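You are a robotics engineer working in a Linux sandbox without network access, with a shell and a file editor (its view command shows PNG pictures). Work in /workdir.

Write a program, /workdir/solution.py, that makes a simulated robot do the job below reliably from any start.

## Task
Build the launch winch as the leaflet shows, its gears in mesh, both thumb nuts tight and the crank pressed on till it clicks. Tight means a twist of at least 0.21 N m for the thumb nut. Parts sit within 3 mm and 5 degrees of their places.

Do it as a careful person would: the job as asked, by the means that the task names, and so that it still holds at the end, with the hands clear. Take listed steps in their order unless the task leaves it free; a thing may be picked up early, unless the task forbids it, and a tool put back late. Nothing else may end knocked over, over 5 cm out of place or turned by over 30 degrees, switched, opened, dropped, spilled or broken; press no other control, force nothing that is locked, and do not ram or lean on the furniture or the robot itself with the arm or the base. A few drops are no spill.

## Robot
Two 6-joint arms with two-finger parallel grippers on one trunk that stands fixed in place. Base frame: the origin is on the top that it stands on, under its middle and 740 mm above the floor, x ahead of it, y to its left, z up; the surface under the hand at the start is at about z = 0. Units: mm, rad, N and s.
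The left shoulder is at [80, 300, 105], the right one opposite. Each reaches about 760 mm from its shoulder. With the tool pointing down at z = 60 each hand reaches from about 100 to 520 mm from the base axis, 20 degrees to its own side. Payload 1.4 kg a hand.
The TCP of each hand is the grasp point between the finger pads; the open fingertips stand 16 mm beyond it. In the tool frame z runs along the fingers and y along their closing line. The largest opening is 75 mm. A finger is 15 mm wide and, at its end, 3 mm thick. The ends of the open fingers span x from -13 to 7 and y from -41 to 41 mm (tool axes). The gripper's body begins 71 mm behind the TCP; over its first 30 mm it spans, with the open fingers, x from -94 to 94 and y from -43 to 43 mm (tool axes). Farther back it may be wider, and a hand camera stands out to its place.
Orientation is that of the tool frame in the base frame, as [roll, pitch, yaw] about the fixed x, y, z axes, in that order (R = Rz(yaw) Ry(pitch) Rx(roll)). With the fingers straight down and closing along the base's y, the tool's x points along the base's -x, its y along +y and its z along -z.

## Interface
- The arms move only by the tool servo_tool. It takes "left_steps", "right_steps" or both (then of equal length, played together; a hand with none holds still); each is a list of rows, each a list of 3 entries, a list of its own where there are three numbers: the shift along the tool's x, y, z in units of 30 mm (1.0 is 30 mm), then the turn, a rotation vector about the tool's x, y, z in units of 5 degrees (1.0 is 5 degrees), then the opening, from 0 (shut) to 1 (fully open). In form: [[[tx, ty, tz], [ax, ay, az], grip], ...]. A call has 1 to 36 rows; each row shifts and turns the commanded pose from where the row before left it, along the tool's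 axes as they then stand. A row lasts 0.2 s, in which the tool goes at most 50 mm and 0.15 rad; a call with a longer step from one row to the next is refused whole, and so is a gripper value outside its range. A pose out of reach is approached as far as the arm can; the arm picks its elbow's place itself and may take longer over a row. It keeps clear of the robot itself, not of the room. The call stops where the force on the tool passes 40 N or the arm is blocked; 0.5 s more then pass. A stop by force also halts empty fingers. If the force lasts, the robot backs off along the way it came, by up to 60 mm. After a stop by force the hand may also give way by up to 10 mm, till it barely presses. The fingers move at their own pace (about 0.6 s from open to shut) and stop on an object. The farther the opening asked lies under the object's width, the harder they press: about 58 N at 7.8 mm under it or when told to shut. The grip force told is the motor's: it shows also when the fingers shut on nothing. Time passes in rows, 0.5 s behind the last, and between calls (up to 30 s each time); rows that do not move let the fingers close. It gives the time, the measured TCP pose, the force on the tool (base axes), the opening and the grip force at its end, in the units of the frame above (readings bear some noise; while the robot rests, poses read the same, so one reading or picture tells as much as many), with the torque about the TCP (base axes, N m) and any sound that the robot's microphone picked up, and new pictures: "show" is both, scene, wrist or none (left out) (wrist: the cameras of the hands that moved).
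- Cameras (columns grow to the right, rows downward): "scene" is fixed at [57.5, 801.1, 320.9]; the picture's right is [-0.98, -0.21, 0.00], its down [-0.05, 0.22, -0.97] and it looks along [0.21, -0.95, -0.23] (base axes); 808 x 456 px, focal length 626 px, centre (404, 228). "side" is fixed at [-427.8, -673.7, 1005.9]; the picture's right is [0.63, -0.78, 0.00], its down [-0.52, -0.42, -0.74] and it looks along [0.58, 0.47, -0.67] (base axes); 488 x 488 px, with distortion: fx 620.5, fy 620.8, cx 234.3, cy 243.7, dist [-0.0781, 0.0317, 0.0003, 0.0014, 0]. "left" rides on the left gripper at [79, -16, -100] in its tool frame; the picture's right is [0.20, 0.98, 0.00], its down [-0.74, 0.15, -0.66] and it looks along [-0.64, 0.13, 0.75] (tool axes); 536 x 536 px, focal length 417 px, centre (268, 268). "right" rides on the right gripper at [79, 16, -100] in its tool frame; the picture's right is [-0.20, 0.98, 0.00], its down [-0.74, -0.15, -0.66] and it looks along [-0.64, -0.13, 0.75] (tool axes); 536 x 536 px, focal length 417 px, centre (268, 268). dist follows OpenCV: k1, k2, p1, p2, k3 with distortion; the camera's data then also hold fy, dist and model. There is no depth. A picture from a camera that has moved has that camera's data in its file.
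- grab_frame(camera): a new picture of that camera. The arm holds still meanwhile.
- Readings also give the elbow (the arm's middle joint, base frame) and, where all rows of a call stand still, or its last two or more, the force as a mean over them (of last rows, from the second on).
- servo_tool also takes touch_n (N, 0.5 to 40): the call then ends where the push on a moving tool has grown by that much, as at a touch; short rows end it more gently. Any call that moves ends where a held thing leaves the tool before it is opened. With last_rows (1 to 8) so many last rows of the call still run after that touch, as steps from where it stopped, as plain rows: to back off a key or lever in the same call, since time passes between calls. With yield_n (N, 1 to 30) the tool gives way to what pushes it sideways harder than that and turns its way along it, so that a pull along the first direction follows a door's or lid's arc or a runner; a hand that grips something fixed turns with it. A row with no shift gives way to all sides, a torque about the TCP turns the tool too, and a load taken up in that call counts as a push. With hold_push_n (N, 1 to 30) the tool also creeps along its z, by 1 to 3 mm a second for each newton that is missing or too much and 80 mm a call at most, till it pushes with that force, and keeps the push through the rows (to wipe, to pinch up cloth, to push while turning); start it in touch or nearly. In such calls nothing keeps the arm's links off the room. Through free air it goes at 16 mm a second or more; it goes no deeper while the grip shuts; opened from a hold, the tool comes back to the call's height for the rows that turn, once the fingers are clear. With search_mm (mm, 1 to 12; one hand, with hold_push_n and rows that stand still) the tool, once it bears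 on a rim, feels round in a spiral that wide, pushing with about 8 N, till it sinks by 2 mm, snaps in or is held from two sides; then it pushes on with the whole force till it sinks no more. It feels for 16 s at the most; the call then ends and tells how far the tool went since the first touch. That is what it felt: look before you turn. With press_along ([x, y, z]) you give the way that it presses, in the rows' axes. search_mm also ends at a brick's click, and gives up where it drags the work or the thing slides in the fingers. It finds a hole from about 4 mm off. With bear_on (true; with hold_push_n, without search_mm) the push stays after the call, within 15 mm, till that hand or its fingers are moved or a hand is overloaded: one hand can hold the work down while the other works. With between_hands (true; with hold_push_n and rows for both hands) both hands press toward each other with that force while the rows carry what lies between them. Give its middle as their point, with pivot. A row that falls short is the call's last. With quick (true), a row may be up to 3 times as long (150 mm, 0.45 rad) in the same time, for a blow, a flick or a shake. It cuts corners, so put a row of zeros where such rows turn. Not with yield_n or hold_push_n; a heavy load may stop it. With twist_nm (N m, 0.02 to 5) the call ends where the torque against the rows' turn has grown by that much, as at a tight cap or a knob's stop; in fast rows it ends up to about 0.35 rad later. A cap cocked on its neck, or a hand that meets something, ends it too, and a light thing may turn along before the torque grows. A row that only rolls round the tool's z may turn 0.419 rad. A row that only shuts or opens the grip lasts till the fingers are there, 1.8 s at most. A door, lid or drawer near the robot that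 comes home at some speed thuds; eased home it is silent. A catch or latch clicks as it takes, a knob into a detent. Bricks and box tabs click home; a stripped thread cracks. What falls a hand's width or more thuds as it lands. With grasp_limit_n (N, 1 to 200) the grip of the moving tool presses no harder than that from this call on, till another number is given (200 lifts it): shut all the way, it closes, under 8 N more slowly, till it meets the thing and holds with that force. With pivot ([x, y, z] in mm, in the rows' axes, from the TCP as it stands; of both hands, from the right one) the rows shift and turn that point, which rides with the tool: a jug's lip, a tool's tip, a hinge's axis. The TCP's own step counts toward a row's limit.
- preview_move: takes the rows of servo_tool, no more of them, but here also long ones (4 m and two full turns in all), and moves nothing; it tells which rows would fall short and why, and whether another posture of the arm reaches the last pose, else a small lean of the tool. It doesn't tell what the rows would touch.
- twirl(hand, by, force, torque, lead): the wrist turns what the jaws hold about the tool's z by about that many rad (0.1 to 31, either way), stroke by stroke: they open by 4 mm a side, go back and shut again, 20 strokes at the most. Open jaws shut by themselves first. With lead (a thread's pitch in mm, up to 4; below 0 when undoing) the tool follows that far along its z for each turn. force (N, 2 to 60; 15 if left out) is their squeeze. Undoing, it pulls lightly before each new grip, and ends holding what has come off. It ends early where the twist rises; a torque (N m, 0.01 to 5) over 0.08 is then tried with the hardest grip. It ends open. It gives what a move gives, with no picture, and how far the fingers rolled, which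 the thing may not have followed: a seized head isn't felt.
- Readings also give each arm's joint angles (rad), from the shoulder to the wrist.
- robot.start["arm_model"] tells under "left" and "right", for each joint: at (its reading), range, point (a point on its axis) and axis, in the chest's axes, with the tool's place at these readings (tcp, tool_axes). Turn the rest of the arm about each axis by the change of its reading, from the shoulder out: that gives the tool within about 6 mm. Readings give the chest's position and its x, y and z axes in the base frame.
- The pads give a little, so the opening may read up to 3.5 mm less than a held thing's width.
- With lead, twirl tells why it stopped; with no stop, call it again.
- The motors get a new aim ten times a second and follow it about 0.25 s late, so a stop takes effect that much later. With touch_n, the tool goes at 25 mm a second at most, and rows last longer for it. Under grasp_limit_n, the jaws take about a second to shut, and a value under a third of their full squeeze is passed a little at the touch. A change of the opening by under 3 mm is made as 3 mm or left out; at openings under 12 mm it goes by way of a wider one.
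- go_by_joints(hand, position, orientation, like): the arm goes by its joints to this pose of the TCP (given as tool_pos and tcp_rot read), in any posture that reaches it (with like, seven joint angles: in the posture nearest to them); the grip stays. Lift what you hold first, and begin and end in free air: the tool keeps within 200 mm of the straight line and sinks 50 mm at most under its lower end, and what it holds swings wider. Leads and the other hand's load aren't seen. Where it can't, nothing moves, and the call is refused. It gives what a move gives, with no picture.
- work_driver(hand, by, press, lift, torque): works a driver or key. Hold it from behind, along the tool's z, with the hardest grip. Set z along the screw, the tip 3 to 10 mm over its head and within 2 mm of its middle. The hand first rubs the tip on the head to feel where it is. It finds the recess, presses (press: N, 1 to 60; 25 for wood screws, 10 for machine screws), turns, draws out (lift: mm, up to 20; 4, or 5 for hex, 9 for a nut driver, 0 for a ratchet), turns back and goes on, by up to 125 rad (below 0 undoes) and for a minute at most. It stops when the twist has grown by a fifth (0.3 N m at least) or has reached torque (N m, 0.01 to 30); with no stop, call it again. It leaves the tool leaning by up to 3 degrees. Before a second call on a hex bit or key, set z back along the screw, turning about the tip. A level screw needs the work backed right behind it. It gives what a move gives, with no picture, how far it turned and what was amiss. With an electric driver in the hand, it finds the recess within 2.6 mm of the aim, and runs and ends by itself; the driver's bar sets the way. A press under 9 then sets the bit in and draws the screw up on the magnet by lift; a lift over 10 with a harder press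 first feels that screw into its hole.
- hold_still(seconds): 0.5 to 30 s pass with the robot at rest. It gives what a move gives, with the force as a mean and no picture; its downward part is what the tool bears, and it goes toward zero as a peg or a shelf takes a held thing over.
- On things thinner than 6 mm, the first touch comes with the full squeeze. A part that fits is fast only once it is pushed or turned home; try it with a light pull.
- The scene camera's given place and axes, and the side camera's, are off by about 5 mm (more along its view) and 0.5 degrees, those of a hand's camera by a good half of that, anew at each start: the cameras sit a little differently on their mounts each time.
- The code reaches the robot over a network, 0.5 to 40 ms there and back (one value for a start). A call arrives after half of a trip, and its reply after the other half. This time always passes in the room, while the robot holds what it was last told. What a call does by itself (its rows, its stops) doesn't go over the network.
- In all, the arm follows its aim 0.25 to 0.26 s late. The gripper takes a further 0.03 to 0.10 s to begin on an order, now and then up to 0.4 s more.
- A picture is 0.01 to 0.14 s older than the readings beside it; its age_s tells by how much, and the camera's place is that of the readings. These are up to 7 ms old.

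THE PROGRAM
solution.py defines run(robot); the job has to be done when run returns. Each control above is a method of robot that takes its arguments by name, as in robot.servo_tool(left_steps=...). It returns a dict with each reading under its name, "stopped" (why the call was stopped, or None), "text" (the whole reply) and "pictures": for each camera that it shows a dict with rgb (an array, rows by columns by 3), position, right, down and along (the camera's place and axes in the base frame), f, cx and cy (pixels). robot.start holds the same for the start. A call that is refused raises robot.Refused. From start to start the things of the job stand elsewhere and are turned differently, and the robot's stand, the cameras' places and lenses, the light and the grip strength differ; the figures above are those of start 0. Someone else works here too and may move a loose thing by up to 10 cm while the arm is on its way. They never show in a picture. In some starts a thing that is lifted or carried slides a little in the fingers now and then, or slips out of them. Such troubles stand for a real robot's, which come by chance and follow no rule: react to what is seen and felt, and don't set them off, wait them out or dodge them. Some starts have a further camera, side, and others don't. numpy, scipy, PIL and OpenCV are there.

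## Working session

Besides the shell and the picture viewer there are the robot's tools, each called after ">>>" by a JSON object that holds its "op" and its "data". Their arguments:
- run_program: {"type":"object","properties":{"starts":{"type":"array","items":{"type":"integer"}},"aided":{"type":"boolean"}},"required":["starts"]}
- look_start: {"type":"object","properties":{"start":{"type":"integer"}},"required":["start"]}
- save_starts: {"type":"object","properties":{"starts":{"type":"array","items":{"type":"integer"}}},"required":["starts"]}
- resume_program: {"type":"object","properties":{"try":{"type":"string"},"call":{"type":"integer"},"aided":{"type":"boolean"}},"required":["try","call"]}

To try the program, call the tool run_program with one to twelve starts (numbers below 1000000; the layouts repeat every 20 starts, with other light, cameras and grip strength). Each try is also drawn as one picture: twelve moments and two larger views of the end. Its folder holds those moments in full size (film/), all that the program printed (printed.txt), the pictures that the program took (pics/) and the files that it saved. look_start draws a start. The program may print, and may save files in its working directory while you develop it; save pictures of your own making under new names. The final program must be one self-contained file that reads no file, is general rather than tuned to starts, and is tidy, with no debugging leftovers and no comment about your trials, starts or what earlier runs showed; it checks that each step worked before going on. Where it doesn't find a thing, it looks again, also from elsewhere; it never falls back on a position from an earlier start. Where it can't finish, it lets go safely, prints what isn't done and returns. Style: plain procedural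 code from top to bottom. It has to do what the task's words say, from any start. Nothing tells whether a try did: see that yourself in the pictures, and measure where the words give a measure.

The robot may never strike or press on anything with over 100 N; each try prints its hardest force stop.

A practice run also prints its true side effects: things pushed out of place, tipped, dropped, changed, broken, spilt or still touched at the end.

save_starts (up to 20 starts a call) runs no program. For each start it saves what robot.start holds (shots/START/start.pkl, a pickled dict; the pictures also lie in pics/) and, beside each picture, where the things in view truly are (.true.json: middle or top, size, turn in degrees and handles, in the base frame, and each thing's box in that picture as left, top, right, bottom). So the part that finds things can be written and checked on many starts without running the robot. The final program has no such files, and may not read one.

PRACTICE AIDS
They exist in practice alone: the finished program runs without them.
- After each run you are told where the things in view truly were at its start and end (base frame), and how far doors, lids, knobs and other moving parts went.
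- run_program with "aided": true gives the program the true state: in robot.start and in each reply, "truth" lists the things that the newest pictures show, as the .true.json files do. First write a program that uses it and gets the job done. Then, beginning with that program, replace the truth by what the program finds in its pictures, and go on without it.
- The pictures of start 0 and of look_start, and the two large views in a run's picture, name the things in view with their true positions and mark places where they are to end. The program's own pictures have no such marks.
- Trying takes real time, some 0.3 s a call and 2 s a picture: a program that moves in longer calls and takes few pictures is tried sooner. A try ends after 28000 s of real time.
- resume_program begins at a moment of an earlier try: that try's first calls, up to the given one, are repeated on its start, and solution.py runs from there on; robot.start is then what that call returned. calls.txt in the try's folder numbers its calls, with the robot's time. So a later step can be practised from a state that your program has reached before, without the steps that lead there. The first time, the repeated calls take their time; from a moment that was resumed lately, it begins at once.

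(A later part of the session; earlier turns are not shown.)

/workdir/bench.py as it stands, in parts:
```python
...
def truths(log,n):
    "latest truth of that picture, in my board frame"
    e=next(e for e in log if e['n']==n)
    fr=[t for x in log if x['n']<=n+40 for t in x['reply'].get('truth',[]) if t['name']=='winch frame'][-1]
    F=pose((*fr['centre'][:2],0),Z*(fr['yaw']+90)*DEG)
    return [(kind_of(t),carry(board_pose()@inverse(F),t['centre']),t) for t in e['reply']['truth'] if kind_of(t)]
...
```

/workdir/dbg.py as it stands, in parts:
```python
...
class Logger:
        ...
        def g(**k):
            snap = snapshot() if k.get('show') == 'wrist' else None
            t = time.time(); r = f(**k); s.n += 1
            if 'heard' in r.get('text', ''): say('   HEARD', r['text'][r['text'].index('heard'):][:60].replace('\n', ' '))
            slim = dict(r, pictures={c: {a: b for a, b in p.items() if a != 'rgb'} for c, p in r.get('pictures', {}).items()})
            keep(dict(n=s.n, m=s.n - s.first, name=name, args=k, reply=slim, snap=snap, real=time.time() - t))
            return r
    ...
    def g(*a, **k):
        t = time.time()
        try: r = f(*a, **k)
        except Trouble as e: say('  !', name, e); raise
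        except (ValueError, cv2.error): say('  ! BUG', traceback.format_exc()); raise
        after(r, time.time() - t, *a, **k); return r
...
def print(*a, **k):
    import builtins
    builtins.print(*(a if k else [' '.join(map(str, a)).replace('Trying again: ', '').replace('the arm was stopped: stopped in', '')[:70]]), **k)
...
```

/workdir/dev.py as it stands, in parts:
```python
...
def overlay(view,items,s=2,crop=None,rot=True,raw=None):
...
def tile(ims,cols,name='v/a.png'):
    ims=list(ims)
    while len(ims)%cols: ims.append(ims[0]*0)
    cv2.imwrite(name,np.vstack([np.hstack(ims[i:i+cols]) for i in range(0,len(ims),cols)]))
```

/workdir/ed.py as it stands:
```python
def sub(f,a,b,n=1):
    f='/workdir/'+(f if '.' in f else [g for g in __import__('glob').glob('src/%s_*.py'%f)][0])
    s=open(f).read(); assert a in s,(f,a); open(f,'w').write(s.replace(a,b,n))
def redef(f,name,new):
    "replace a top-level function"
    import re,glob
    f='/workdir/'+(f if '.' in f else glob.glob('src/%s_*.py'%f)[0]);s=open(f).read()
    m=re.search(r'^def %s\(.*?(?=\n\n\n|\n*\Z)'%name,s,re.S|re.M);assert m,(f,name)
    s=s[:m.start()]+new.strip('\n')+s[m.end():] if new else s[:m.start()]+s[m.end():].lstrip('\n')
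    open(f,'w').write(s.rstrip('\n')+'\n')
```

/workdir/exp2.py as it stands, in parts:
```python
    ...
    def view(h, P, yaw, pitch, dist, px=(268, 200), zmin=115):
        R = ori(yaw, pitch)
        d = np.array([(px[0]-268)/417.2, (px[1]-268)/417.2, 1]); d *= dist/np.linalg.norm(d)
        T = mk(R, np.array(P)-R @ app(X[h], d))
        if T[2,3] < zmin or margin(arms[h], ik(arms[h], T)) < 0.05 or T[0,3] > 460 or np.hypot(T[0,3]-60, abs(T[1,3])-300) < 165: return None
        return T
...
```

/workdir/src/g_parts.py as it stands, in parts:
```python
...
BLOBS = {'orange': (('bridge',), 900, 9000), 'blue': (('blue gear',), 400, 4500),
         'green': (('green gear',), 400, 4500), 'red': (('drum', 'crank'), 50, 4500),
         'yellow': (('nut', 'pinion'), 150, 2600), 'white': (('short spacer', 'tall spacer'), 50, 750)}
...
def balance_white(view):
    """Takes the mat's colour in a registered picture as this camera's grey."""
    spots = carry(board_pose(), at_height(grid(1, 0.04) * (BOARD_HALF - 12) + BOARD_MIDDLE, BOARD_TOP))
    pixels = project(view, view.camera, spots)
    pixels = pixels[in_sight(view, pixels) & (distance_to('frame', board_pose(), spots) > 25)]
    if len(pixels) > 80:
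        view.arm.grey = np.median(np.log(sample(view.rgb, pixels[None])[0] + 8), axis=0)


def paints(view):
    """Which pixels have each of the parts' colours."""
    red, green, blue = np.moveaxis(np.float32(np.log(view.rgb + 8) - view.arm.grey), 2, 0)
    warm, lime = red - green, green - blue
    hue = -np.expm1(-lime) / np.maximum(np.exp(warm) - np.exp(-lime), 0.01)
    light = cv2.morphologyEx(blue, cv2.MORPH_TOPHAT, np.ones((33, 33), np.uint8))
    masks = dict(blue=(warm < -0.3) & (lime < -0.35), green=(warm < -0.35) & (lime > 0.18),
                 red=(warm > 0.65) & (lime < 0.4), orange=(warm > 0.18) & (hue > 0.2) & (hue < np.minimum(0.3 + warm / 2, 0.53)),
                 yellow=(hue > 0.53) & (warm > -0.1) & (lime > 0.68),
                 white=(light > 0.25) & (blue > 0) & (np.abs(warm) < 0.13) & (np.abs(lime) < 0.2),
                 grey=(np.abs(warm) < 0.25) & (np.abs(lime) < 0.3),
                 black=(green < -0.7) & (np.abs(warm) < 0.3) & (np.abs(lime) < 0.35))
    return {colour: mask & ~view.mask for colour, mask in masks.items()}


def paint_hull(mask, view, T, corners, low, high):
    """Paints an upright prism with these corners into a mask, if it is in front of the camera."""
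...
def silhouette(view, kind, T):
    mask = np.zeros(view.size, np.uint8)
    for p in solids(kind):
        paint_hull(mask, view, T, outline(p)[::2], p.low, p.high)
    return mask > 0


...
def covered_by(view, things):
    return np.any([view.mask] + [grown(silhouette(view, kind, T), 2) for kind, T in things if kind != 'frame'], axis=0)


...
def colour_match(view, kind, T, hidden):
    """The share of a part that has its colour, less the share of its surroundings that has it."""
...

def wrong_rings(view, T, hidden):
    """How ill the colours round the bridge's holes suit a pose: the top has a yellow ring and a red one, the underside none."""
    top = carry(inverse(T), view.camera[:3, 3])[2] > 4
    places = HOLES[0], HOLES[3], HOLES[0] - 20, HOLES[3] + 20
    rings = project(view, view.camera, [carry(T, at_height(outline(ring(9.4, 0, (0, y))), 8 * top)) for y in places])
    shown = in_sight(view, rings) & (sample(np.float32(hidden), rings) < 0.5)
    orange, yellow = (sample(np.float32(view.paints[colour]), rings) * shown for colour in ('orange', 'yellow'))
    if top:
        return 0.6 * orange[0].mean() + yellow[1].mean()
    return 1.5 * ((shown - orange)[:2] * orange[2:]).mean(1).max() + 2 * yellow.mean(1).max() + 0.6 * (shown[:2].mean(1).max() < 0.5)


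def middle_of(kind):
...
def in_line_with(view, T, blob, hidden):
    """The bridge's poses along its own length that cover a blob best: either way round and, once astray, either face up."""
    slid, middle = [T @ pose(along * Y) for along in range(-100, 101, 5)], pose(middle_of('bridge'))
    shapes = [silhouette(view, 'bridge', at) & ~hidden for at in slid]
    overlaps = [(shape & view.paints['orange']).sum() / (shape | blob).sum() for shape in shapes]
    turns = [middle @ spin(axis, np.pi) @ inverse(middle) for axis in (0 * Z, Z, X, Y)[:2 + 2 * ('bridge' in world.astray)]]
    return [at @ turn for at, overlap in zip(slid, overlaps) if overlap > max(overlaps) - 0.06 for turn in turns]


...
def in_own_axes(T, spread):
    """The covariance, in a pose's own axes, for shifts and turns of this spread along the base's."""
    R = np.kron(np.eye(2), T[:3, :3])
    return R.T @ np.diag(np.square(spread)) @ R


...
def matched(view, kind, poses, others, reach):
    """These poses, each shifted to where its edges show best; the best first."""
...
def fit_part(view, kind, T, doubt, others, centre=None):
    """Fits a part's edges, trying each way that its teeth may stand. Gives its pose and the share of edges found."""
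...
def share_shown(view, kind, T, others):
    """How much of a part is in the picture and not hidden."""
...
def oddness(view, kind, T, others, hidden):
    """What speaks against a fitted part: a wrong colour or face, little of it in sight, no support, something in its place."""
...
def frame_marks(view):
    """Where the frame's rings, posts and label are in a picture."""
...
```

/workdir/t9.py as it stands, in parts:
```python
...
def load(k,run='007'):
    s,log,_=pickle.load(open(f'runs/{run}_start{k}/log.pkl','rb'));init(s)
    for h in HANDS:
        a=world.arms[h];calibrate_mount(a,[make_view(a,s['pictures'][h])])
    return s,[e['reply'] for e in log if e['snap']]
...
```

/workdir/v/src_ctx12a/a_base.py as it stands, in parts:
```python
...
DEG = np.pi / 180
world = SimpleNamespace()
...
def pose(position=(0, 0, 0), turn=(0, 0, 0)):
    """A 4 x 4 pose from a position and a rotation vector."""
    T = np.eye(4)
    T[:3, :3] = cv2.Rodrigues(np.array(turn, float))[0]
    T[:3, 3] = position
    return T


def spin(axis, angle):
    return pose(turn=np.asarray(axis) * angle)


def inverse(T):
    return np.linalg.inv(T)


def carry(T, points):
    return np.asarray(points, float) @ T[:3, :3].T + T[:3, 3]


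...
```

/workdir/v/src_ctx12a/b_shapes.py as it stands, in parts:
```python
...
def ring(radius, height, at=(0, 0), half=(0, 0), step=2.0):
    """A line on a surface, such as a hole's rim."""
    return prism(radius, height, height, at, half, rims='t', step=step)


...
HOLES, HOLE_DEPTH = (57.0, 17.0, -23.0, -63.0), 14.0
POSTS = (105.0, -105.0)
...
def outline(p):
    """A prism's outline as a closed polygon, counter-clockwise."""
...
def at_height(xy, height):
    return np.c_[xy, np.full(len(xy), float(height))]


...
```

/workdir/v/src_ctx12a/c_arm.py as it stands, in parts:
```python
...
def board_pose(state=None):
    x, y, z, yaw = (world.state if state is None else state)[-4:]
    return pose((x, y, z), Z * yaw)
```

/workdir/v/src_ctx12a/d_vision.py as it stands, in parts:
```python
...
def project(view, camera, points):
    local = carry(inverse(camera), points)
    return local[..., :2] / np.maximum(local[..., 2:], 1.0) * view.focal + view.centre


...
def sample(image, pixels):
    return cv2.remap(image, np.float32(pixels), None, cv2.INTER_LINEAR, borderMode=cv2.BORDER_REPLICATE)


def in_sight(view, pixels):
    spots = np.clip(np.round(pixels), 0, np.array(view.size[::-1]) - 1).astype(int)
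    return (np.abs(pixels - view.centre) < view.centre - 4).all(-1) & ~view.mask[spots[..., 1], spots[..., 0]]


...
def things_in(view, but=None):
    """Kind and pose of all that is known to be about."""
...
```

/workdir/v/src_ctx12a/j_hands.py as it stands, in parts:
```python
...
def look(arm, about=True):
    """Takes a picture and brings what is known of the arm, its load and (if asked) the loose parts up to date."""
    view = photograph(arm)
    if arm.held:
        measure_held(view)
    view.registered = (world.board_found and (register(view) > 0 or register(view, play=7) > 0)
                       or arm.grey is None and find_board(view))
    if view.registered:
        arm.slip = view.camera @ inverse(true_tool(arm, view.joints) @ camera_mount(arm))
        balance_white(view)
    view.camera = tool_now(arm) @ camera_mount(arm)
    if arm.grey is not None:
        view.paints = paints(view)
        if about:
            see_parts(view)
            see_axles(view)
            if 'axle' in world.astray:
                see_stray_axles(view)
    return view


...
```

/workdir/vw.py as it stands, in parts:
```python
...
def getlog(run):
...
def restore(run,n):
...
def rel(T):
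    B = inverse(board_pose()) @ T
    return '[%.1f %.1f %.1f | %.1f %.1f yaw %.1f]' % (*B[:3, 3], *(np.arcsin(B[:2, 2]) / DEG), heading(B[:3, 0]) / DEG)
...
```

```bash
cd /workdir && export OMP_NUM_THREADS=1 && cat > t70.py <<'E'
from bench import *
import dev
for k in list(BLOBS):
    if k!='orange': del BLOBS[k]
D=dev.__dict__;D['see_axles']=D['see_stray_axles']=lambda v:None
_odd=oddness;_fp=fit_part;last=[0];rows=[]
def fp(*a,**k):
    r=_fp(*a,**k);last[0]=r[1];return r
def odd(view,kind,T,others,hidden):
    o=_odd(view,kind,T,others,hidden)
    rows.append((last[0]-o,'found %.2f odd %.2f col %.2f rings %.2f shown %.2f %s up%d'%(last[0],o,colour_match(view,kind,T,hidden),wrong_rings(view,T,hidden),share_shown(view,kind,T,others),rel(T),T[2,2]>0),T));return o
D['oddness']=odd;D['fit_part']=fp
_gs=guesses_at;G=[]
def gs(*a):
    r=_gs(*a);G.append(r);return r
D['guesses_at']=gs
ims=[]
for a in sys.argv[1:]:
    run,n=a.split(':');n=int(n);rows.clear();G.clear()
    arm,e=restore(run,n);world.parts=[p for p in world.parts if p.fixed];v=look(arm,True)
    print(a,'astray' ,'bridge' in world.astray,[np.round(carry(inverse(board_pose()),c),0) for k,c,t in truths(getlog(run)[1],e['n']) if k=='bridge'],[(len(g),rel(g[0]),rel(g[-1])) for g in G if g])
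    rows.sort(key=lambda r:-r[0])
    for r in rows[:3]: print('   %.2f'%r[0],r[1])
    im=overlay(v,[('bridge',r[2]) for r in rows[:1]],1,rot=False)
    m=np.uint8(np.clip(v.rgb,0,255))[:,:,::-1].copy(); m[v.paints['orange']]=(0,255,0); m[v.paints['yellow']]=(255,0,0); m[v.paints['red']]=(255,0,255)
    ims+=[cv2.resize(x,None,fx=.75,fy=.75,interpolation=cv2.INTER_AREA) for x in (im,m)]
tile(ims,4)
E
python3 t70.py 027_start99:657 027_start99:726 027_start111:522 027_start111:503 027_start106:539 027_start107:556 027_start111:587 026_start17:58
```

```text
027_start99:657 astray True [array([54.,  8., 13.])] [(68, '[48.2 -57.0 8.4 | 0.0 0.0 yaw 1.5]', '[46.1 23.0 14.9 | 0.0 0.0 yaw -178.5]'), (80, '[60.0 22.5 22.0 | -89.4 -0.6 yaw -179.4]', '[54.5 -72.6 22.0 | 89.4 0.6 yaw 0.6]'), (116, '[62.8 -120.1 29.5 | 39.7 -14.2 yaw 0.6]', '[88.8 14.0 60.8 | -39.7 14.2 yaw -179.4]')]
   0.33 found 0.83 odd 0.51 col 0.10 rings 0.00 shown 0.73 [54.3 -38.6 16.3 | -1.0 -1.0 yaw 2.2] up0
   0.33 found 0.83 odd 0.51 col 0.10 rings 0.00 shown 0.73 [54.3 -38.6 16.3 | -1.0 -1.0 yaw 2.2] up0
   0.30 found 0.81 odd 0.51 col 0.10 rings 0.00 shown 0.73 [54.0 -38.4 15.9 | -1.2 -0.9 yaw 2.1] up0
027_start99:726 astray True [array([54.,  8., 13.])] [(88, '[46.9 85.4 8.4 | 0.0 0.0 yaw 179.9]', '[46.7 -19.6 14.9 | -0.0 0.0 yaw -0.1]'), (88, '[50.4 -17.8 22.0 | 89.0 -1.0 yaw -1.0]', '[58.7 87.0 22.0 | -89.0 1.0 yaw 179.0]'), (60, '[52.9 68.5 18.6 | 12.7 10.7 yaw -175.5]', '[62.6 1.2 36.3 | -12.7 -10.7 yaw 4.5]')]
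   0.49 found 0.94 odd 0.44 col 0.12 rings 0.00 shown 0.58 [53.1 8.7 8.3 | -1.0 0.4 yaw 1.7] up1
   0.49 found 0.93 odd 0.44 col 0.12 rings 0.00 shown 0.58 [52.9 8.8 8.1 | -0.9 0.3 yaw 1.7] up1
   0.49 found 0.93 odd 0.44 col 0.12 rings 0.00 shown 0.58 [53.0 8.8 8.1 | -0.9 0.3 yaw 1.7] up1
027_start111:522 astray True [array([69., -9., 22.])] [(28, '[76.8 -18.1 8.4 | 0.0 0.0 yaw -2.5]', '[78.2 11.9 14.9 | 0.0 -0.0 yaw 177.5]'), (36, '[32.7 19.3 66.2 | 86.3 -3.7 yaw -3.7]', '[42.8 73.8 66.2 | -86.3 3.7 yaw 176.3]'), (36, '[72.2 -23.5 15.0 | -9.6 -3.5 yaw -0.4]', '[70.9 16.1 23.9 | 9.6 3.5 yaw 179.6]')]
   0.00 found 0.93 odd 0.93 col -0.31 rings 1.19 shown 0.79 [70.8 -9.2 23.8 | 0.9 4.2 yaw -179.6] up0
   -0.00 found 0.92 odd 0.93 col -0.31 rings 1.19 shown 0.79 [70.8 -9.2 23.8 | 0.9 4.2 yaw -179.6] up0
   -0.00 found 0.92 odd 0.93 col -0.31 rings 1.19 shown 0.79 [70.8 -9.2 23.8 | 0.9 4.2 yaw -179.6] up0
027_start111:503 astray True [array([69., -9., 22.])] []
027_start106:539 astray True [array([100.,   1.,  23.])] [(84, '[105.5 -69.0 18.7 | 0.0 0.0 yaw 5.1]', '[96.5 30.6 25.2 | 0.0 0.0 yaw -174.9]'), (100, '[99.8 47.4 22.0 | -88.5 -1.5 yaw -178.5]', '[96.5 -72.7 22.0 | 88.5 1.5 yaw 1.5]'), (80, '[106.1 -65.8 16.8 | -9.1 -1.5 yaw 5.0]', '[96.5 28.7 24.4 | 9.1 1.5 yaw -175.0]')]
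   0.51 found 0.73 odd 0.22 col 0.66 rings 0.00 shown 0.60 [97.5 31.0 22.6 | 4.1 -0.4 yaw 4.4] up0
   0.51 found 0.71 odd 0.19 col 0.65 rings 0.00 shown 0.60 [97.2 31.6 23.3 | 4.2 0.2 yaw 4.5] up0
   0.51 found 0.72 odd 0.22 col 0.66 rings 0.00 shown 0.60 [97.4 31.1 22.6 | 4.1 -0.3 yaw 4.4] up0
027_start107:556 astray True [array([69.,  5., 13.])] [(28, '[67.2 80.5 8.4 | 0.0 0.0 yaw 2.1]', '[66.1 110.5 14.9 | 0.0 0.0 yaw -177.9]'), (104, '[54.4 121.4 22.0 | -78.0 -12.0 yaw -168.0]', '[75.1 -7.1 22.0 | 78.0 12.0 yaw 12.0]'), (28, '[66.8 112.1 11.1 | -10.0 -0.5 yaw -178.0]', '[66.8 82.0 17.4 | 10.0 0.5 yaw 2.0]')]
   0.62 found 0.74 odd 0.13 col 0.57 rings 0.19 shown 0.43 [68.4 84.7 17.8 | -1.7 1.6 yaw -179.3] up0
   0.61 found 0.74 odd 0.13 col 0.55 rings 0.20 shown 0.43 [68.3 84.6 16.8 | -1.1 1.0 yaw -179.2] up0
   0.61 found 0.74 odd 0.13 col 0.56 rings 0.20 shown 0.43 [68.3 84.6 17.0 | -1.6 1.2 yaw -179.2] up0
027_start111:587 astray True [array([69., -9., 22.])] [(12, '[66.9 -14.8 8.4 | 0.0 0.0 yaw 1.5]', '[66.6 -4.8 14.9 | 0.0 0.0 yaw -178.5]'), (96, '[70.5 10.8 22.0 | -88.1 -1.9 yaw -178.1]', '[68.3 -119.4 22.0 | 88.1 1.9 yaw 1.9]')]
   0.77 found 0.84 odd 0.06 col 0.90 rings 0.00 shown 0.40 [67.6 -9.0 16.5 | -0.0 -0.0 yaw -179.2] up0
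   0.77 found 0.81 odd 0.05 col 0.91 rings 0.00 shown 0.40 [68.1 -9.1 16.9 | -2.3 0.3 yaw -179.4] up0
   0.76 found 0.81 odd 0.05 col 0.91 rings 0.00 shown 0.40 [68.1 -9.1 16.9 | -2.4 0.2 yaw -179.3] up0
026_start17:58 astray True [array([122.,   0.,  23.])] []
```

View /workdir/v/a.png

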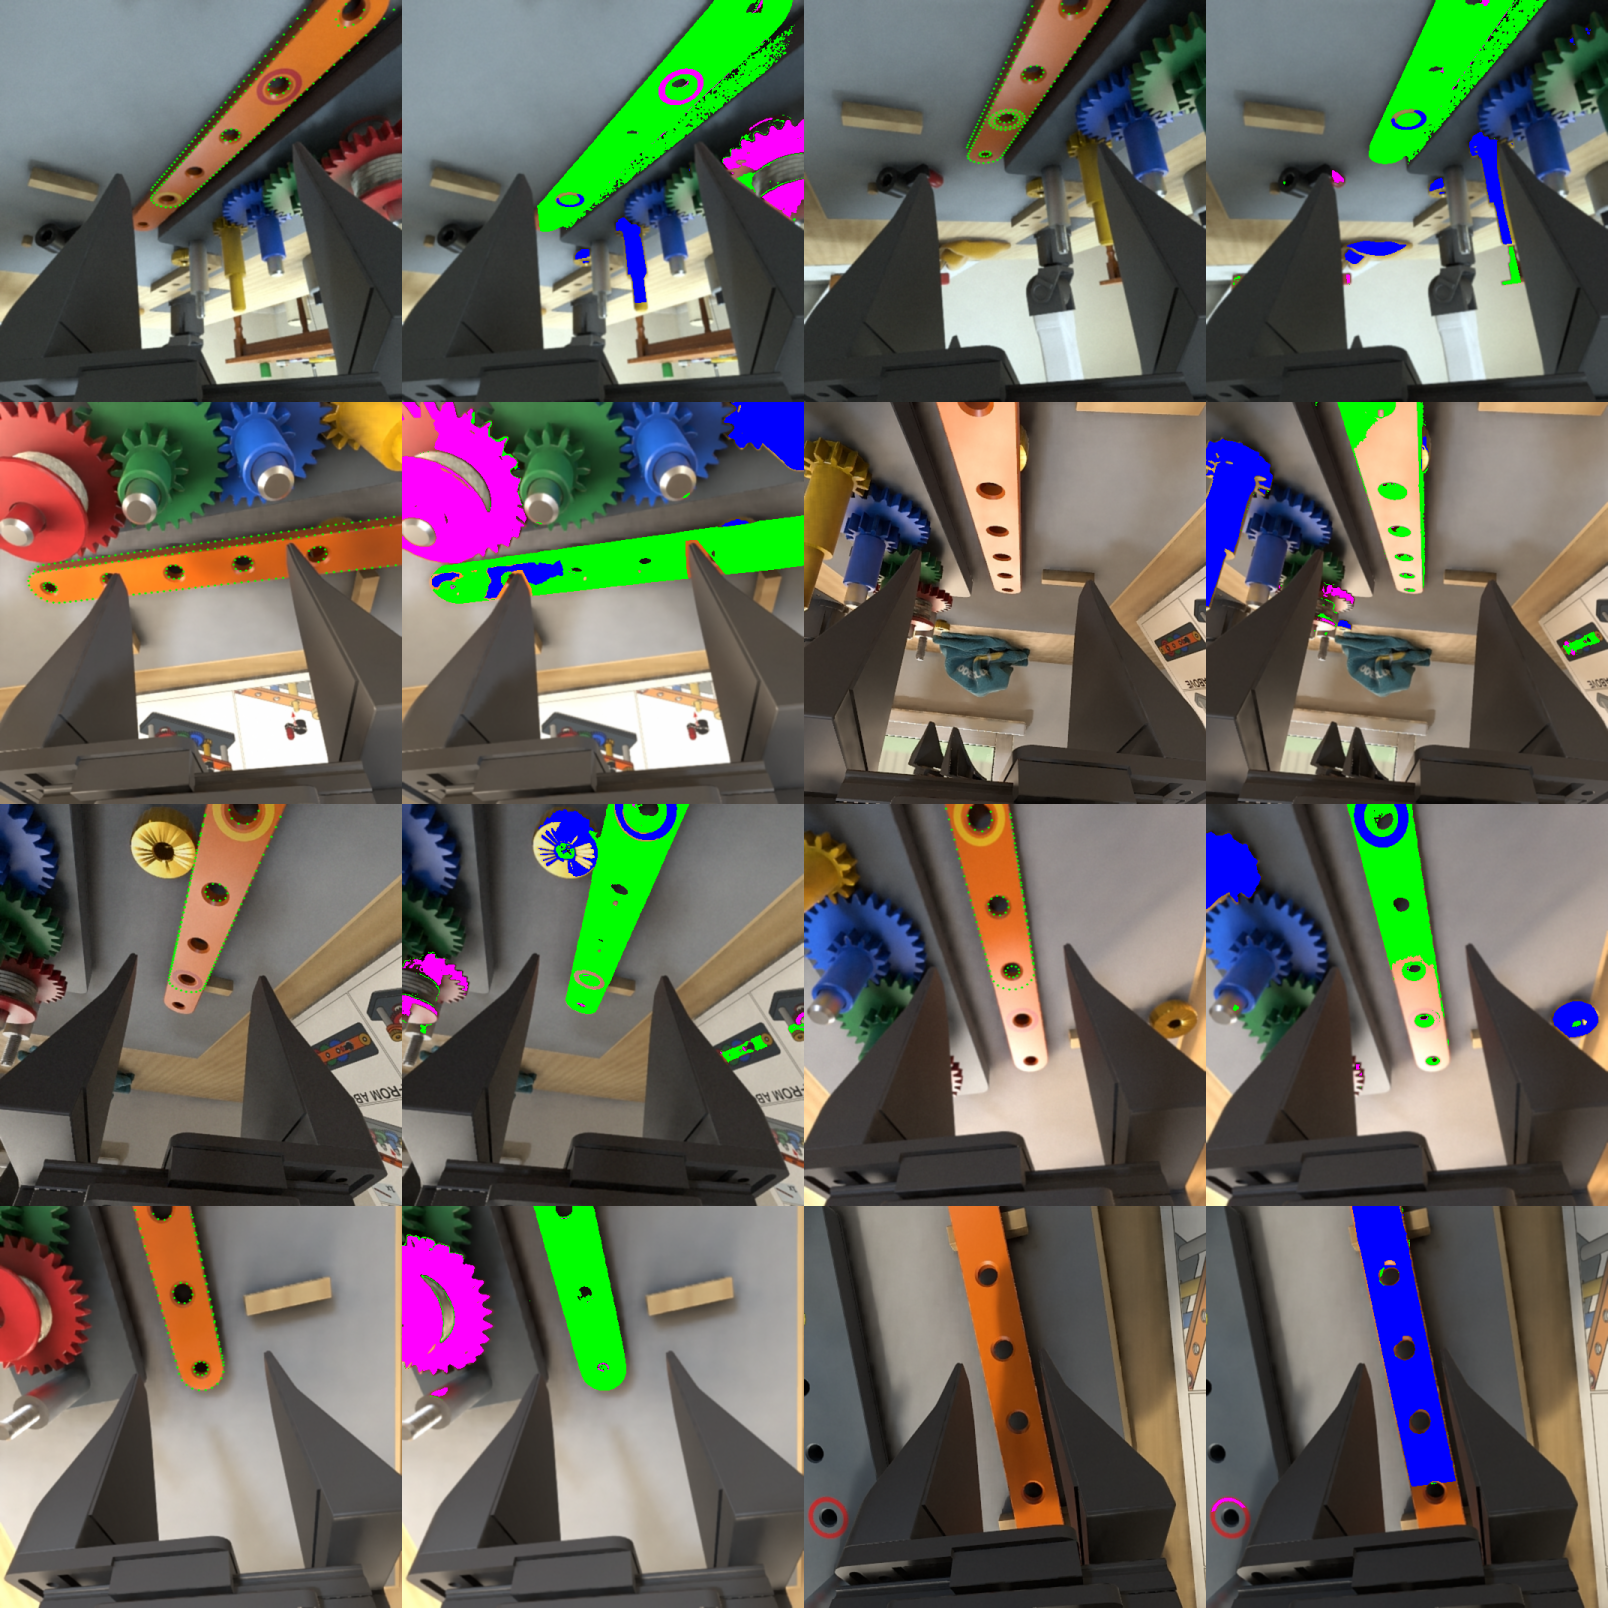

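```bash
cd /workdir && export OMP_NUM_THREADS=1 && python3 - <<'E'
from ed import *
redef('g','paints','''
def paints(view):
    """Which pixels have each of the parts' colours, and each pixel's hue from red (0) to yellow (1)."""
    red, green, blue = np.moveaxis(np.float32(np.log(view.rgb + 8) - view.arm.grey), 2, 0)
    warm, lime = red - green, green - blue
    hue = -np.expm1(-lime) / np.maximum(np.exp(warm) - np.exp(-lime), 0.01)
    light = cv2.morphologyEx(blue, cv2.MORPH_TOPHAT, np.ones((33, 33), np.uint8))
    sheen = (warm > 0.15) & (red > 0.1) & (hue > 0.2) & (hue < np.minimum(0.3 + warm / 2, 0.53))
    masks = dict(blue=(warm < -0.3) & (lime < -0.35), green=(warm < -0.35) & (lime > 0.18),
                 red=(warm > 0.65) & (lime < 0.4), orange=(warm > 0.42) & (lime > 0.55) | sheen,
                 yellow=(hue > 0.53) & (warm > -0.1) & (lime > 0.68),
                 white=(light > 0.25) & (blue > 0) & (np.abs(warm) < 0.13) & (np.abs(lime) < 0.2),
                 grey=(np.abs(warm) < 0.25) & (np.abs(lime) < 0.3),
                 black=(green < -0.7) & (np.abs(warm) < 0.3) & (np.abs(lime) < 0.35))
    return {colour: mask & ~view.mask for colour, mask in masks.items()}, np.clip(hue, -0.2, 1)
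''')
sub('j',"view.paints = paints(view)","view.paints, view.hue = paints(view)")
redef('g','wrong_rings','''
def wrong_rings(view, T, hidden):
    """How ill the hues round the bridge's holes suit a pose: only its top has rings, a yellow one and a red one."""
    top = carry(inverse(T), view.camera[:3, 3])[2] > 4
    places = [(y, y - 20 * np.sign(y + 3)) for y in HOLES[::3] + HOLES[1:3] + POSTS]
    pixels = project(view, view.camera, [carry(T, at_height(outline(ring(9.4, 0, (0, y))), 8 * top)) for y in np.ravel(places)])
    shown = (in_sight(view, pixels) & (sample(np.float32(hidden), pixels) < 0.5)).reshape(6, 2, -1).all(1)
    hues = sample(view.hue, pixels).reshape(6, 2, -1)
    signs = (np.clip((hues[:, 0] - hues[:, 1]) / 0.18, -1, 1) * shown).sum(1) / np.maximum(shown.sum(1), 1)
    wrong = np.abs(signs - top * np.array([1, -1, 0, 0, 0, 0])) * (shown.mean(1) > 0.3)
    return 1.5 * max(wrong.max() - 0.45, 0) + 0.6 * (shown[:2].mean(1).max() < 0.3)
''')
sub('g',"""    shapes = [silhouette(view, 'bridge', at) & ~hidden for at in slid]
    overlaps = [(shape & view.paints['orange']).sum() / (shape | blob).sum() for shape in shapes]
""","""    shapes = [silhouette(view, 'bridge', at) & ~hidden for at in slid]
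    overlaps = [(shape & blob).sum() / (blob.sum() + 0.3 * (shape & ~view.paints['orange']).sum()) for shape in shapes]
""")
sub('g',"max(overlaps) - 0.06","max(overlaps) - 0.05")
E
python3 t70.py 027_start99:657 027_start99:726 027_start111:522 027_start111:503 027_start106:539 027_start107:556 027_start111:587 026_start17:58 | cut -c1-150; python3 - <<'E'
from vw import *
arm,e=restore('026_start17',58);print(np.exp(arm.grey)-8);v=look(arm,False);print(np.exp(arm.grey)-8,v.rgb[130,245],v.rgb[200,120],v.registered)
E
```

```text
027_start99:657 astray True [array([54.,  8., 13.])] [(52, '[52.5 -50.8 8.4 | 0.0 0.0 yaw 1.7]', '[50.5 19.2 14.9 | 0.0 0.0 yaw -178.3]')]
   0.92 found 0.93 odd 0.02 col 0.76 rings 0.00 shown 0.86 [52.8 7.7 8.0 | 1.0 0.1 yaw 1.5] up1
   0.92 found 0.93 odd 0.02 col 0.76 rings 0.00 shown 0.86 [52.8 7.7 8.0 | 1.1 0.1 yaw 1.5] up1
   0.91 found 0.92 odd 0.01 col 0.67 rings 0.00 shown 0.86 [53.2 7.4 8.4 | 0.2 0.2 yaw 1.6] up1
027_start99:726 astray True [array([54.,  8., 13.])] [(92, '[51.6 -12.7 8.4 | 0.0 0.0 yaw 1.4]', '[48.9 97.3 14.9 | 0.0 0.0 yaw -178.6]')]
   0.91 found 0.93 odd 0.02 col 0.80 rings 0.00 shown 0.58 [52.9 8.8 8.1 | -0.9 0.3 yaw 1.7] up1
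   0.91 found 0.93 odd 0.02 col 0.80 rings 0.00 shown 0.58 [53.1 8.7 8.3 | -1.0 0.4 yaw 1.7] up1
   0.91 found 0.93 odd 0.02 col 0.80 rings 0.00 shown 0.58 [53.1 8.7 8.3 | -1.0 0.4 yaw 1.7] up1
027_start111:522 astray True [array([69., -9., 22.])] [(24, '[79.0 -18.7 8.4 | 0.0 0.0 yaw -2.0]', '[79.9 6.3 14.9 | 0.0 -0.0 yaw 178.0]'), (36, '[66.
   0.77 found 0.93 odd 0.16 col 0.81 rings 0.00 shown 0.80 [70.2 -9.0 24.6 | -0.1 4.4 yaw -179.4] up0
   0.77 found 0.93 odd 0.16 col 0.81 rings 0.00 shown 0.80 [70.2 -9.0 24.6 | -0.0 4.4 yaw -179.4] up0
   0.76 found 0.92 odd 0.16 col 0.81 rings 0.00 shown 0.80 [70.2 -9.0 24.6 | -0.1 4.4 yaw -179.4] up0
027_start111:503 astray True [array([69., -9., 22.])] []
027_start106:539 astray True [array([100.,   1.,  23.])] [(80, '[105.1 -68.2 18.7 | 0.0 0.0 yaw 5.1]', '[96.7 26.4 25.2 | 0.0 0.0 yaw -174.9]'), (104,
   0.61 found 0.82 odd 0.21 col 0.81 rings 0.00 shown 0.71 [101.4 -3.1 15.7 | -12.7 0.6 yaw 4.6] up1
   0.53 found 0.79 odd 0.26 col 0.81 rings 0.00 shown 0.71 [100.7 -3.4 15.5 | -4.8 1.4 yaw 4.3] up1
   0.46 found 0.72 odd 0.26 col 0.82 rings 0.00 shown 0.73 [101.9 -5.5 14.0 | -13.3 1.0 yaw 4.6] up1
027_start107:556 astray True [array([69.,  5., 13.])] [(36, '[68.1 68.0 8.4 | 0.0 0.0 yaw 1.4]', '[67.1 108.0 14.9 | 0.0 0.0 yaw -178.6]'), (132, '[82
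   0.69 found 0.75 odd 0.05 col 0.68 rings 0.00 shown 0.43 [68.2 84.6 16.3 | -1.4 0.6 yaw -179.2] up0
   0.69 found 0.73 odd 0.04 col 0.68 rings 0.00 shown 0.43 [68.1 84.5 15.4 | -0.0 0.0 yaw -179.1] up0
   0.69 found 0.73 odd 0.04 col 0.68 rings 0.00 shown 0.43 [68.0 84.5 15.4 | -0.0 0.0 yaw -179.1] up0
027_start111:587 astray True [array([69., -9., 22.])] [(24, '[67.3 -29.5 8.4 | 0.0 0.0 yaw 1.4]', '[66.6 -4.5 14.9 | 0.0 0.0 yaw -178.6]'), (108, '[70
   0.77 found 0.82 odd 0.05 col 0.89 rings 0.00 shown 0.40 [68.0 -9.1 16.8 | -2.4 0.2 yaw -179.3] up0
   0.77 found 0.82 odd 0.05 col 0.89 rings 0.00 shown 0.40 [68.1 -9.1 16.9 | -2.5 0.2 yaw -179.3] up0
   0.76 found 0.82 odd 0.06 col 0.90 rings 0.00 shown 0.40 [67.6 -9.0 16.5 | -0.0 -0.0 yaw -179.2] up0
026_start17:58 astray True [array([122.,   0.,  23.])] []
[118.73  82.79  78.22]
[137.69  90.64  83.43] [224.12 107.83  21.25] [148.98 143.75 134.51] True
```

```bash
cd /workdir && export OMP_NUM_THREADS=1 && python3 - <<'E'
from ed import *
sub('g',"places = [(y, y - 20 * np.sign(y + 3)) for y in HOLES[::3] + HOLES[1:3] + POSTS]","places = [(y, y + 20 * np.sign(y)) for y in HOLES[::3] + HOLES[1:3]] + [(y, 0.8 * y) for y in POSTS]")
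sub('g',"blob.sum() + 0.3 * (shape","blob.sum() + 0.15 * (shape")
sub('g',"""    if len(pixels) > 80:
        view.arm.grey = np.median(np.log(sample(view.rgb, pixels[None])[0] + 8), axis=0)
""","""    if len(pixels) > 80:
        tones = np.log(sample(view.rgb, pixels[None])[0] + 8)
        dull = np.ptp(tones, axis=1) < np.percentile(np.ptp(tones, axis=1), 20) + 0.2
        view.arm.grey = np.median(tones[dull], axis=0)
""")
E
python3 t70.py 027_start107:556 026_start17:58 | cut -c1-150; time python3 t67.py v/b2.pkl | grep -v "start111.*OFF"
```

```text
027_start107:556 astray True [array([69.,  5., 13.])] [(104, '[72.0 -54.8 8.4 | 0.0 0.0 yaw 2.0]', '[67.6 70.1 14.9 | 0.0 0.0 yaw -178.0]'), (128, '[8
   0.34 found 0.79 odd 0.45 col 0.15 rings 0.58 shown 0.57 [68.7 44.4 15.2 | -0.0 0.0 yaw -179.2] up0
   0.29 found 0.98 odd 0.68 col -0.14 rings 0.81 shown 0.73 [69.3 4.5 15.5 | -1.3 -0.3 yaw -179.2] up0
   0.28 found 0.97 odd 0.69 col -0.14 rings 0.81 shown 0.73 [69.3 4.5 15.5 | -1.3 -0.4 yaw -179.2] up0
026_start17:58 astray True [array([122.,   0.,  23.])] [(72, '[123.6 -24.3 18.7 | 0.0 0.0 yaw 2.4]', '[120.1 60.7 25.2 | 0.0 0.0 yaw -177.6]')]
   0.91 found 0.95 odd 0.05 col 0.90 rings 0.00 shown 0.61 [122.9 0.1 25.4 | -0.1 0.0 yaw -177.7] up0
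   0.90 found 0.95 odd 0.05 col 0.90 rings 0.00 shown 0.61 [122.9 0.1 25.4 | -0.1 0.0 yaw -177.7] up0
   0.90 found 0.95 odd 0.05 col 0.90 rings 0.00 shown 0.62 [123.1 -5.9 25.4 | -0.1 0.0 yaw 2.3] up0
time 1.28
astray 0 near 1 {'ok': 7, 'MISS': 1}
astray 0 near 0 {'ok': 48, 'MISS': 3}
astray 1 near 1 {'ok': 75, 'TILT': 11, 'MISS': 13, 'GHOST': 1, 'OFF': 9}
astray 1 near 0 {'ok': 89, 'TILT': 11, 'MISS': 14, 'GHOST': 7, 'OFF': 17}
start93 #488 bridge TILT d152 reg m0.93 [-0. -2.  0.] tilt 180/0
start99 #669 bridge MISS d181 reg m0.00 [ 0. -0.  0.] tilt 0/0
start99 #669 bridge GHOST d201 reg m0.75 [52. 36. 13.] tilt 0/0
start99 #687 bridge TILT d205 reg m0.87 [-2.  0. -0.] tilt 179/0
start99 #690 bridge TILT d294 NOREG m0.82 [-0.  0. -2.] tilt 180/0
start99 #716 bridge TILT d340 NOREG m0.90 [-2. -0. -2.] tilt 180/0
start99 #730 bridge MISS d191 reg m0.00 [ 0. -0.  0.] tilt 0/0
start99 #776 bridge TILT d202 reg m0.87 [-2. -0. -1.] tilt 179/0
start99 #784 bridge TILT d189 reg m0.85 [-2. -3. -0.] tilt 180/0
start99 #819 bridge TILT d346 reg m0.85 [-1. -1. -1.] tilt 180/0
start99 #831 bridge TILT d189 reg m0.70 [  6. -15.  10.] tilt 96/0
start99 #846 bridge MISS d195 reg m0.00 [ 0. -0.  0.] tilt 0/0
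start99 #854 bridge TILT d277 reg m0.76 [-1. -2. -1.] tilt 180/0
start99 #858 bridge TILT d252 reg m0.75 [ 0. -1. -0.] tilt 180/0
start99 #862 bridge TILT d184 reg m0.78 [-0.  0.  0.] tilt 180/0
start99 #870 bridge TILT d189 reg m0.60 [-1. -3. -1.] tilt 179/0
start99 #878 bridge TILT d184 reg m0.83 [-0. -1.  0.] tilt 179/0
start99 #886 bridge TILT d250 reg m0.84 [ 0. -2. -0.] tilt 179/0
start99 #894 bridge TILT d240 reg m0.91 [-1. -1. -0.] tilt 179/0
start99 #902 bridge TILT d248 reg m0.87 [ 0. -1. -0.] tilt 180/0
start99 #918 bridge TILT d241 reg m0.90 [-1. -1. -0.] tilt 179/0
start99 #956 bridge TILT d142 reg m0.79 [ 0.  2. -2.] tilt 180/0
start106 #539 bridge TILT d165 reg m0.64 [  1. -10.  -4.] tilt 170/13
start106 #550 bridge TILT d253 reg m0.76 [-1. -1. -2.] tilt 164/13
start106 #552 bridge TILT d419 reg m0.63 [-0.  2. -1.] tilt 180/13
start106 #557 bridge GHOST d298 reg m0.70 [ 23. -56.  74.] tilt 0/0
start107 #556 bridge MISS d177 reg m0.00 [ 0. -0.  0.] tilt 0/0
start111 #503 bridge MISS d205 reg m0.00 [ 0. -0.  0.] tilt 0/175
start111 #524 bridge GHOST d317 reg m0.83 [ 75. -51.  13.] tilt 0/0
start111 #530 bridge MISS d185 reg m0.00 [ 0. -0.  0.] tilt 0/175
start111 #534 bridge MISS d195 reg m0.00 [ 0. -0.  0.] tilt 0/175
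start111 #536 bridge GHOST d319 reg m0.83 [ 75. -51.  13.] tilt 0/0
start111 #540 bridge GHOST d319 reg m0.81 [ 75. -57.  13.] tilt 0/0
start111 #546 bridge MISS d189 reg m0.00 [ 0. -0.  0.] tilt 0/175
start111 #550 bridge MISS d211 reg m0.00 [ 0. -0.  0.] tilt 0/175
start111 #567 bridge GHOST d457 reg m0.75 [84. 23. 13.] tilt 0/0
start111 #618 bridge GHOST d254 reg m0.58 [ 76. -50.  14.] tilt 0/0
start111 #624 bridge MISS d238 reg m0.00 [ 0. -0.  0.] tilt 0/175
start111 #630 bridge MISS d178 reg m0.00 [ 0. -0.  0.] tilt 0/175
start111 #643 bridge MISS d186 reg m0.00 [ 0. -0.  0.] tilt 0/175
start111 #685 bridge MISS d153 reg m0.00 [ 0. -0.  0.] tilt 0/175
start73 #501 bridge MISS d194 reg m0.00 [ 0. -0.  0.] tilt 0/0
start77 #595 bridge TILT d156 NOREG m0.85 [-3. -4. -5.] tilt 179/0
start77 #649 bridge GHOST d426 reg m0.59 [179. -95.  14.] tilt 0/0
start77 #808 bridge OFF d255 reg m0.92 [-1. -6. -2.] tilt 180/180
start17 #40 bridge OFF d173 reg m0.94 [ 1. -5. -0.] tilt 180/180
real	5m7.189s
user	9m59.760s
sys	0m1.710s
```

```bash
cd /workdir && export OMP_NUM_THREADS=1 && cat > t71.py <<'E'
from bench import *
from vw import _logs
res=pickle.load(open('v/b2.pkl','rb'))
print([ (o[0],o[1],o[3],int(o[4])) for o in res if o[2]=='bridge' and not o[-1] and o[3]!='ok'])
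def signs(view,T,hidden):
    top = carry(inverse(T), view.camera[:3, 3])[2] > 4
    places = [(y, y + 20 * np.sign(y)) for y in HOLES[::3] + HOLES[1:3]] + [(y, 0.8 * y) for y in POSTS]
    pixels = project(view, view.camera, [carry(T, at_height(outline(ring(9.4, 0, (0, y))), 8 * top)) for y in np.ravel(places)])
    shown = (in_sight(view, pixels) & (sample(np.float32(hidden), pixels) < 0.5)).reshape(6, 2, -1).all(1)
    hues = sample(view.hue, pixels).reshape(6, 2, -1)
    d=hues[:, 0] - hues[:, 1]
    return np.array([np.median(x[s]) if s.mean()>.3 else np.nan for x,s in zip(d,shown)]),np.array([np.linalg.norm(pixels[k].max(0)-pixels[k].min(0)) for k in (0,2)])
for run,ns,T in [('027_start99',[657,669,687,690,716,730,776,784,819,831,846],pose((53.2,7.6,8.4))@spin(Z,1.6*DEG)),('027_start111',[522,524,530,534,546,587,630,643],None)]:
  for n in ns:
    arm,e=restore(run,n);world.parts=[p for p in world.parts if p.fixed];v=look(arm,False)
    others=things_in(v);hidden=covered_by(v,others)|frame_marks(v)
    if T is None or run[-1]=='1':
        T0=pose((70.2,-9,24.6))@spin(Z,0.6*DEG)@spin(X,-4.4*DEG)@spin(Y,np.pi)
    else: T0=T
    T1=matched(v,'bridge',[board_pose()@T0],others,8)
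    if not T1: continue
    T1,f=fit_part(v,'bridge',T1[0],in_own_axes(T1[0],(4,4,2,2*DEG,2*DEG,2*DEG)),others)
    print(n,'found %.2f'%f,'odd %.2f'%oddness(v,'bridge',T1,others,hidden),'col %.2f'%(colour_match(v,'bridge',T1,hidden)+wrong_rings(v,T1,hidden)),rel(T1),*signs(v,T1,hidden))
E
python3 t71.py
```

```text
[('027_start106', 384, 'MISS', 276), ('027_start107', 494, 'MISS', 263), ('023_start73', 501, 'MISS', 193), ('023_start86', 101, 'MISS', 263)]
657 found 0.93 odd 0.02 col 0.76 [52.8 7.8 7.9 | 1.1 0.1 yaw 1.5] [ 0.28 -0.4  -0.02 -0.04 -0.03  0.01] [37.06 67.02]
669 found 0.89 odd 0.03 col 0.68 [51.8 8.6 7.4 | 1.0 0.3 yaw 1.7] [ 0.28 -0.38 -0.01 -0.04 -0.03   nan] [39.4  82.65]
687 found 0.88 odd 0.03 col 0.70 [52.0 8.1 7.5 | 1.5 0.1 yaw 1.5] [ 0.26 -0.37 -0.01 -0.03 -0.02  0.01] [34.86 64.07]
690 found 0.87 odd 0.08 col 0.86 [53.6 7.7 5.3 | 0.6 0.3 yaw 1.4] [ 0.21 -0.26 -0.   -0.     nan  0.01] [25.8  37.97]
716 found 0.83 odd 0.09 col 0.87 [51.9 8.3 4.6 | -0.1 0.4 yaw 1.6] [  nan -0.18   nan  0.     nan -0.  ] [23.1  31.84]
730 found 0.89 odd 0.04 col 0.71 [51.6 8.3 7.0 | 1.2 0.1 yaw 1.5] [ 0.28 -0.37 -0.02 -0.03 -0.02   nan] [38.22 76.79]
776 found 0.92 odd 0.04 col 0.67 [51.2 8.5 7.0 | 1.4 0.1 yaw 1.7] [ 0.26 -0.38 -0.01 -0.03 -0.02  0.01] [35.38 65.65]
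784 found 0.91 odd 0.04 col 0.65 [51.4 8.3 7.0 | 1.1 0.1 yaw 1.5] [ 0.28 -0.38 -0.01 -0.03 -0.02   nan] [38.09 76.41]
819 found 0.83 odd 0.02 col 0.70 [53.2 7.2 7.8 | 0.7 0.1 yaw 1.4] [0.29  nan  nan  nan 0.01  nan] [32.7  26.54]
831 found 0.94 odd 0.02 col 0.80 [52.8 8.1 7.8 | 1.0 -0.0 yaw 1.5] [  nan -0.41  0.02 -0.02   nan -0.02] [45.53 70.35]
846 found 0.27 odd 1.37 col 0.10 [50.0 12.3 5.7 | -0.2 -0.6 yaw 1.0] [  nan  0.02 -0.05  0.01   nan  0.  ] [94.72 40.97]
522 found 0.25 odd 0.55 col 0.17 [68.0 -8.2 24.8 | -0.4 -4.3 yaw -179.5] [ 0.03  0.06 -0.   -0.04 -0.01  0.13] [59.83 55.62]
524 found 0.33 odd 0.50 col 0.23 [68.4 -9.5 24.3 | -0.3 -4.5 yaw 179.5] [  nan  0.    0.03 -0.     nan -0.02] [34.98 31.59]
530 found 0.30 odd 0.54 col 0.19 [70.8 -7.9 24.8 | -0.1 -4.5 yaw -179.8] [ 0.03 -0.04  0.01 -0.05 -0.02 -0.01] [53.54 59.55]
534 found 0.20 odd 0.54 col 0.18 [69.2 -9.6 24.2 | 0.1 -4.2 yaw 179.9] [  nan -0.15  0.04  0.03   nan   nan] [53.01 53.42]
546 found 0.53 odd 0.25 col 0.79 [69.3 -10.6 24.8 | -1.8 -2.3 yaw -179.2] [-0.02  0.03  0.03 -0.02  0.01   nan] [41.17 82.14]
587 found 0.59 odd 0.16 col 0.86 [68.4 -6.8 22.9 | -1.8 -0.5 yaw -179.4] [  nan -0.01   nan -0.01   nan -0.01] [118.32  72.78]
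630 found 0.47 odd 0.20 col 0.74 [74.3 -6.2 25.4 | 1.0 -3.9 yaw -177.8] [-0.     nan  0.04 -0.01  0.01   nan] [45.51 98.56]
643 found 0.29 odd 0.62 col 0.15 [72.1 -12.2 25.5 | 0.1 -3.3 yaw -179.4] [-0.03 -0.   -0.   -0.   -0.   -0.01] [48.82 66.65]
```

```bash
cd /workdir && export OMP_NUM_THREADS=1 && python3 t70.py 027_start99:687 027_start93:488 027_start99:669 023_start73:501 027_start106:384 023_start86:101 027_start107:494 027_start111:530| cut -c1-150
```

```text
027_start99:687 astray True [array([54.,  8., 13.])] [(56, '[51.7 -46.0 8.4 | 0.0 0.0 yaw 1.6]', '[49.8 19.0 14.9 | 0.0 0.0 yaw -178.4]')]
   0.90 found 0.94 odd 0.04 col 0.81 rings 0.00 shown 0.87 [52.3 8.1 15.8 | -1.5 -0.1 yaw 1.5] up0
   0.87 found 0.94 odd 0.07 col 0.78 rings 0.03 shown 0.85 [53.8 4.3 17.2 | -0.2 -0.0 yaw 1.4] up0
   0.86 found 0.91 odd 0.04 col 0.81 rings 0.00 shown 0.87 [52.3 8.1 15.8 | -1.5 -0.1 yaw 1.5] up0
027_start93:488 astray True [array([130.,   2.,  23.])] [(72, '[130.2 -68.9 18.7 | 0.0 0.0 yaw 0.6]', '[129.3 16.1 25.2 | 0.0 0.0 yaw -179.4]')]
   0.93 found 0.98 odd 0.05 col 0.87 rings 0.00 shown 0.71 [129.8 -0.0 26.3 | 0.1 -0.0 yaw 0.3] up0
   0.93 found 0.97 odd 0.04 col 0.86 rings 0.00 shown 0.71 [129.6 -2.1 26.3 | 2.3 0.2 yaw 0.3] up0
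   0.93 found 0.97 odd 0.04 col 0.86 rings 0.00 shown 0.71 [129.5 -2.1 26.3 | 2.5 0.2 yaw 0.3] up0
027_start99:669 astray True [array([54.,  8., 13.])] [(68, '[51.1 -33.0 8.4 | 0.0 0.0 yaw 1.3]', '[49.3 47.0 14.9 | 0.0 0.0 yaw -178.7]'), (80, '[59.1
   0.78 found 0.83 odd 0.05 col 0.70 rings 0.00 shown 0.75 [51.7 35.8 16.0 | -0.5 -0.4 yaw 1.9] up0
   0.75 found 0.80 odd 0.05 col 0.70 rings 0.00 shown 0.76 [51.4 35.9 15.7 | -0.8 -0.4 yaw 1.9] up0
   0.74 found 0.79 odd 0.05 col 0.73 rings 0.00 shown 0.74 [52.6 8.5 16.2 | -0.1 -0.2 yaw 1.6] up0
023_start73:501 astray False [array([131.,  -7.,  23.])] [(30, '[140.0 58.8 8.4 | 0.0 0.0 yaw 179.2]', '[139.0 -11.2 8.4 | 0.0 0.0 yaw -0.8]')]
   0.52 found 0.88 odd 0.36 col 0.22 rings 0.60 shown 0.55 [131.8 -6.2 17.9 | 0.1 -0.1 yaw -0.7] up1
   0.35 found 0.79 odd 0.44 col 0.14 rings 0.60 shown 0.54 [132.1 -12.3 17.2 | 0.1 -0.0 yaw 179.3] up1
   0.19 found 0.66 odd 0.47 col 0.18 rings 0.60 shown 0.54 [134.3 -6.3 13.3 | -0.2 -0.1 yaw -0.6] up1
027_start106:384 astray False [array([123.,  -0.,  23.])] [(40, '[125.1 -16.0 18.7 | 0.0 0.0 yaw 1.7]', '[121.8 98.9 18.7 | 0.0 0.0 yaw -178.3]')]
   0.09 found 0.72 odd 0.63 col -0.12 rings 0.74 shown 0.68 [123.0 -0.8 18.3 | 0.0 -0.0 yaw 0.2] up1
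   -0.05 found 0.58 odd 0.63 col -0.12 rings 0.67 shown 0.69 [123.4 6.6 17.9 | 0.0 -0.1 yaw 0.3] up1
   -0.07 found 0.56 odd 0.63 col -0.12 rings 0.67 shown 0.69 [123.2 7.1 18.0 | 0.1 -0.0 yaw 0.2] up1
023_start86:101 astray False [array([123.,   0.,  23.])] [(50, '[127.0 -51.6 18.7 | 0.0 0.0 yaw 3.2]', '[120.2 68.2 18.7 | 0.0 0.0 yaw -176.8]')]
   0.58 found 0.93 odd 0.35 col 0.23 rings 0.60 shown 0.54 [123.1 0.1 18.0 | 0.2 -0.1 yaw 0.0] up1
   0.56 found 0.93 odd 0.36 col 0.21 rings 0.60 shown 0.54 [123.1 0.1 18.0 | 0.2 -0.0 yaw -0.0] up1
   0.55 found 0.91 odd 0.36 col 0.22 rings 0.60 shown 0.54 [123.0 0.1 18.1 | 0.2 -0.0 yaw -0.0] up1
027_start107:494 astray False [array([123.,   0.,  23.])] [(54, '[150.6 24.4 8.4 | 0.0 0.0 yaw 178.9]', '[148.0 -115.5 8.4 | 0.0 0.0 yaw -1.1]')]
   0.30 found 0.74 odd 0.44 col 0.11 rings 0.60 shown 0.58 [122.8 -0.5 18.6 | -0.0 -0.0 yaw 0.1] up1
   0.12 found 0.49 odd 0.37 col 0.57 rings 0.17 shown 0.64 [146.2 -15.1 8.7 | -0.2 -0.0 yaw -180.0] up1
   0.11 found 0.50 odd 0.38 col 0.56 rings 0.17 shown 0.64 [145.5 -14.8 9.0 | -0.2 -0.0 yaw -180.0] up1
027_start111:530 astray True [array([69., -9., 22.])] [(72, '[78.4 2.5 8.4 | 0.0 0.0 yaw 178.2]', '[75.8 -82.4 14.9 | -0.0 0.0 yaw -1.8]'), (80, '[73.
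   0.61 found 0.78 odd 0.17 col 0.79 rings 0.00 shown 0.92 [71.3 -9.2 22.3 | 1.0 3.6 yaw -179.8] up0
   0.60 found 0.77 odd 0.17 col 0.79 rings 0.00 shown 0.92 [71.4 -9.2 22.2 | 1.1 3.6 yaw -179.9] up0
   0.59 found 0.79 odd 0.20 col 0.62 rings 0.00 shown 0.76 [69.7 -54.6 22.1 | -0.5 3.8 yaw 0.3] up0
```

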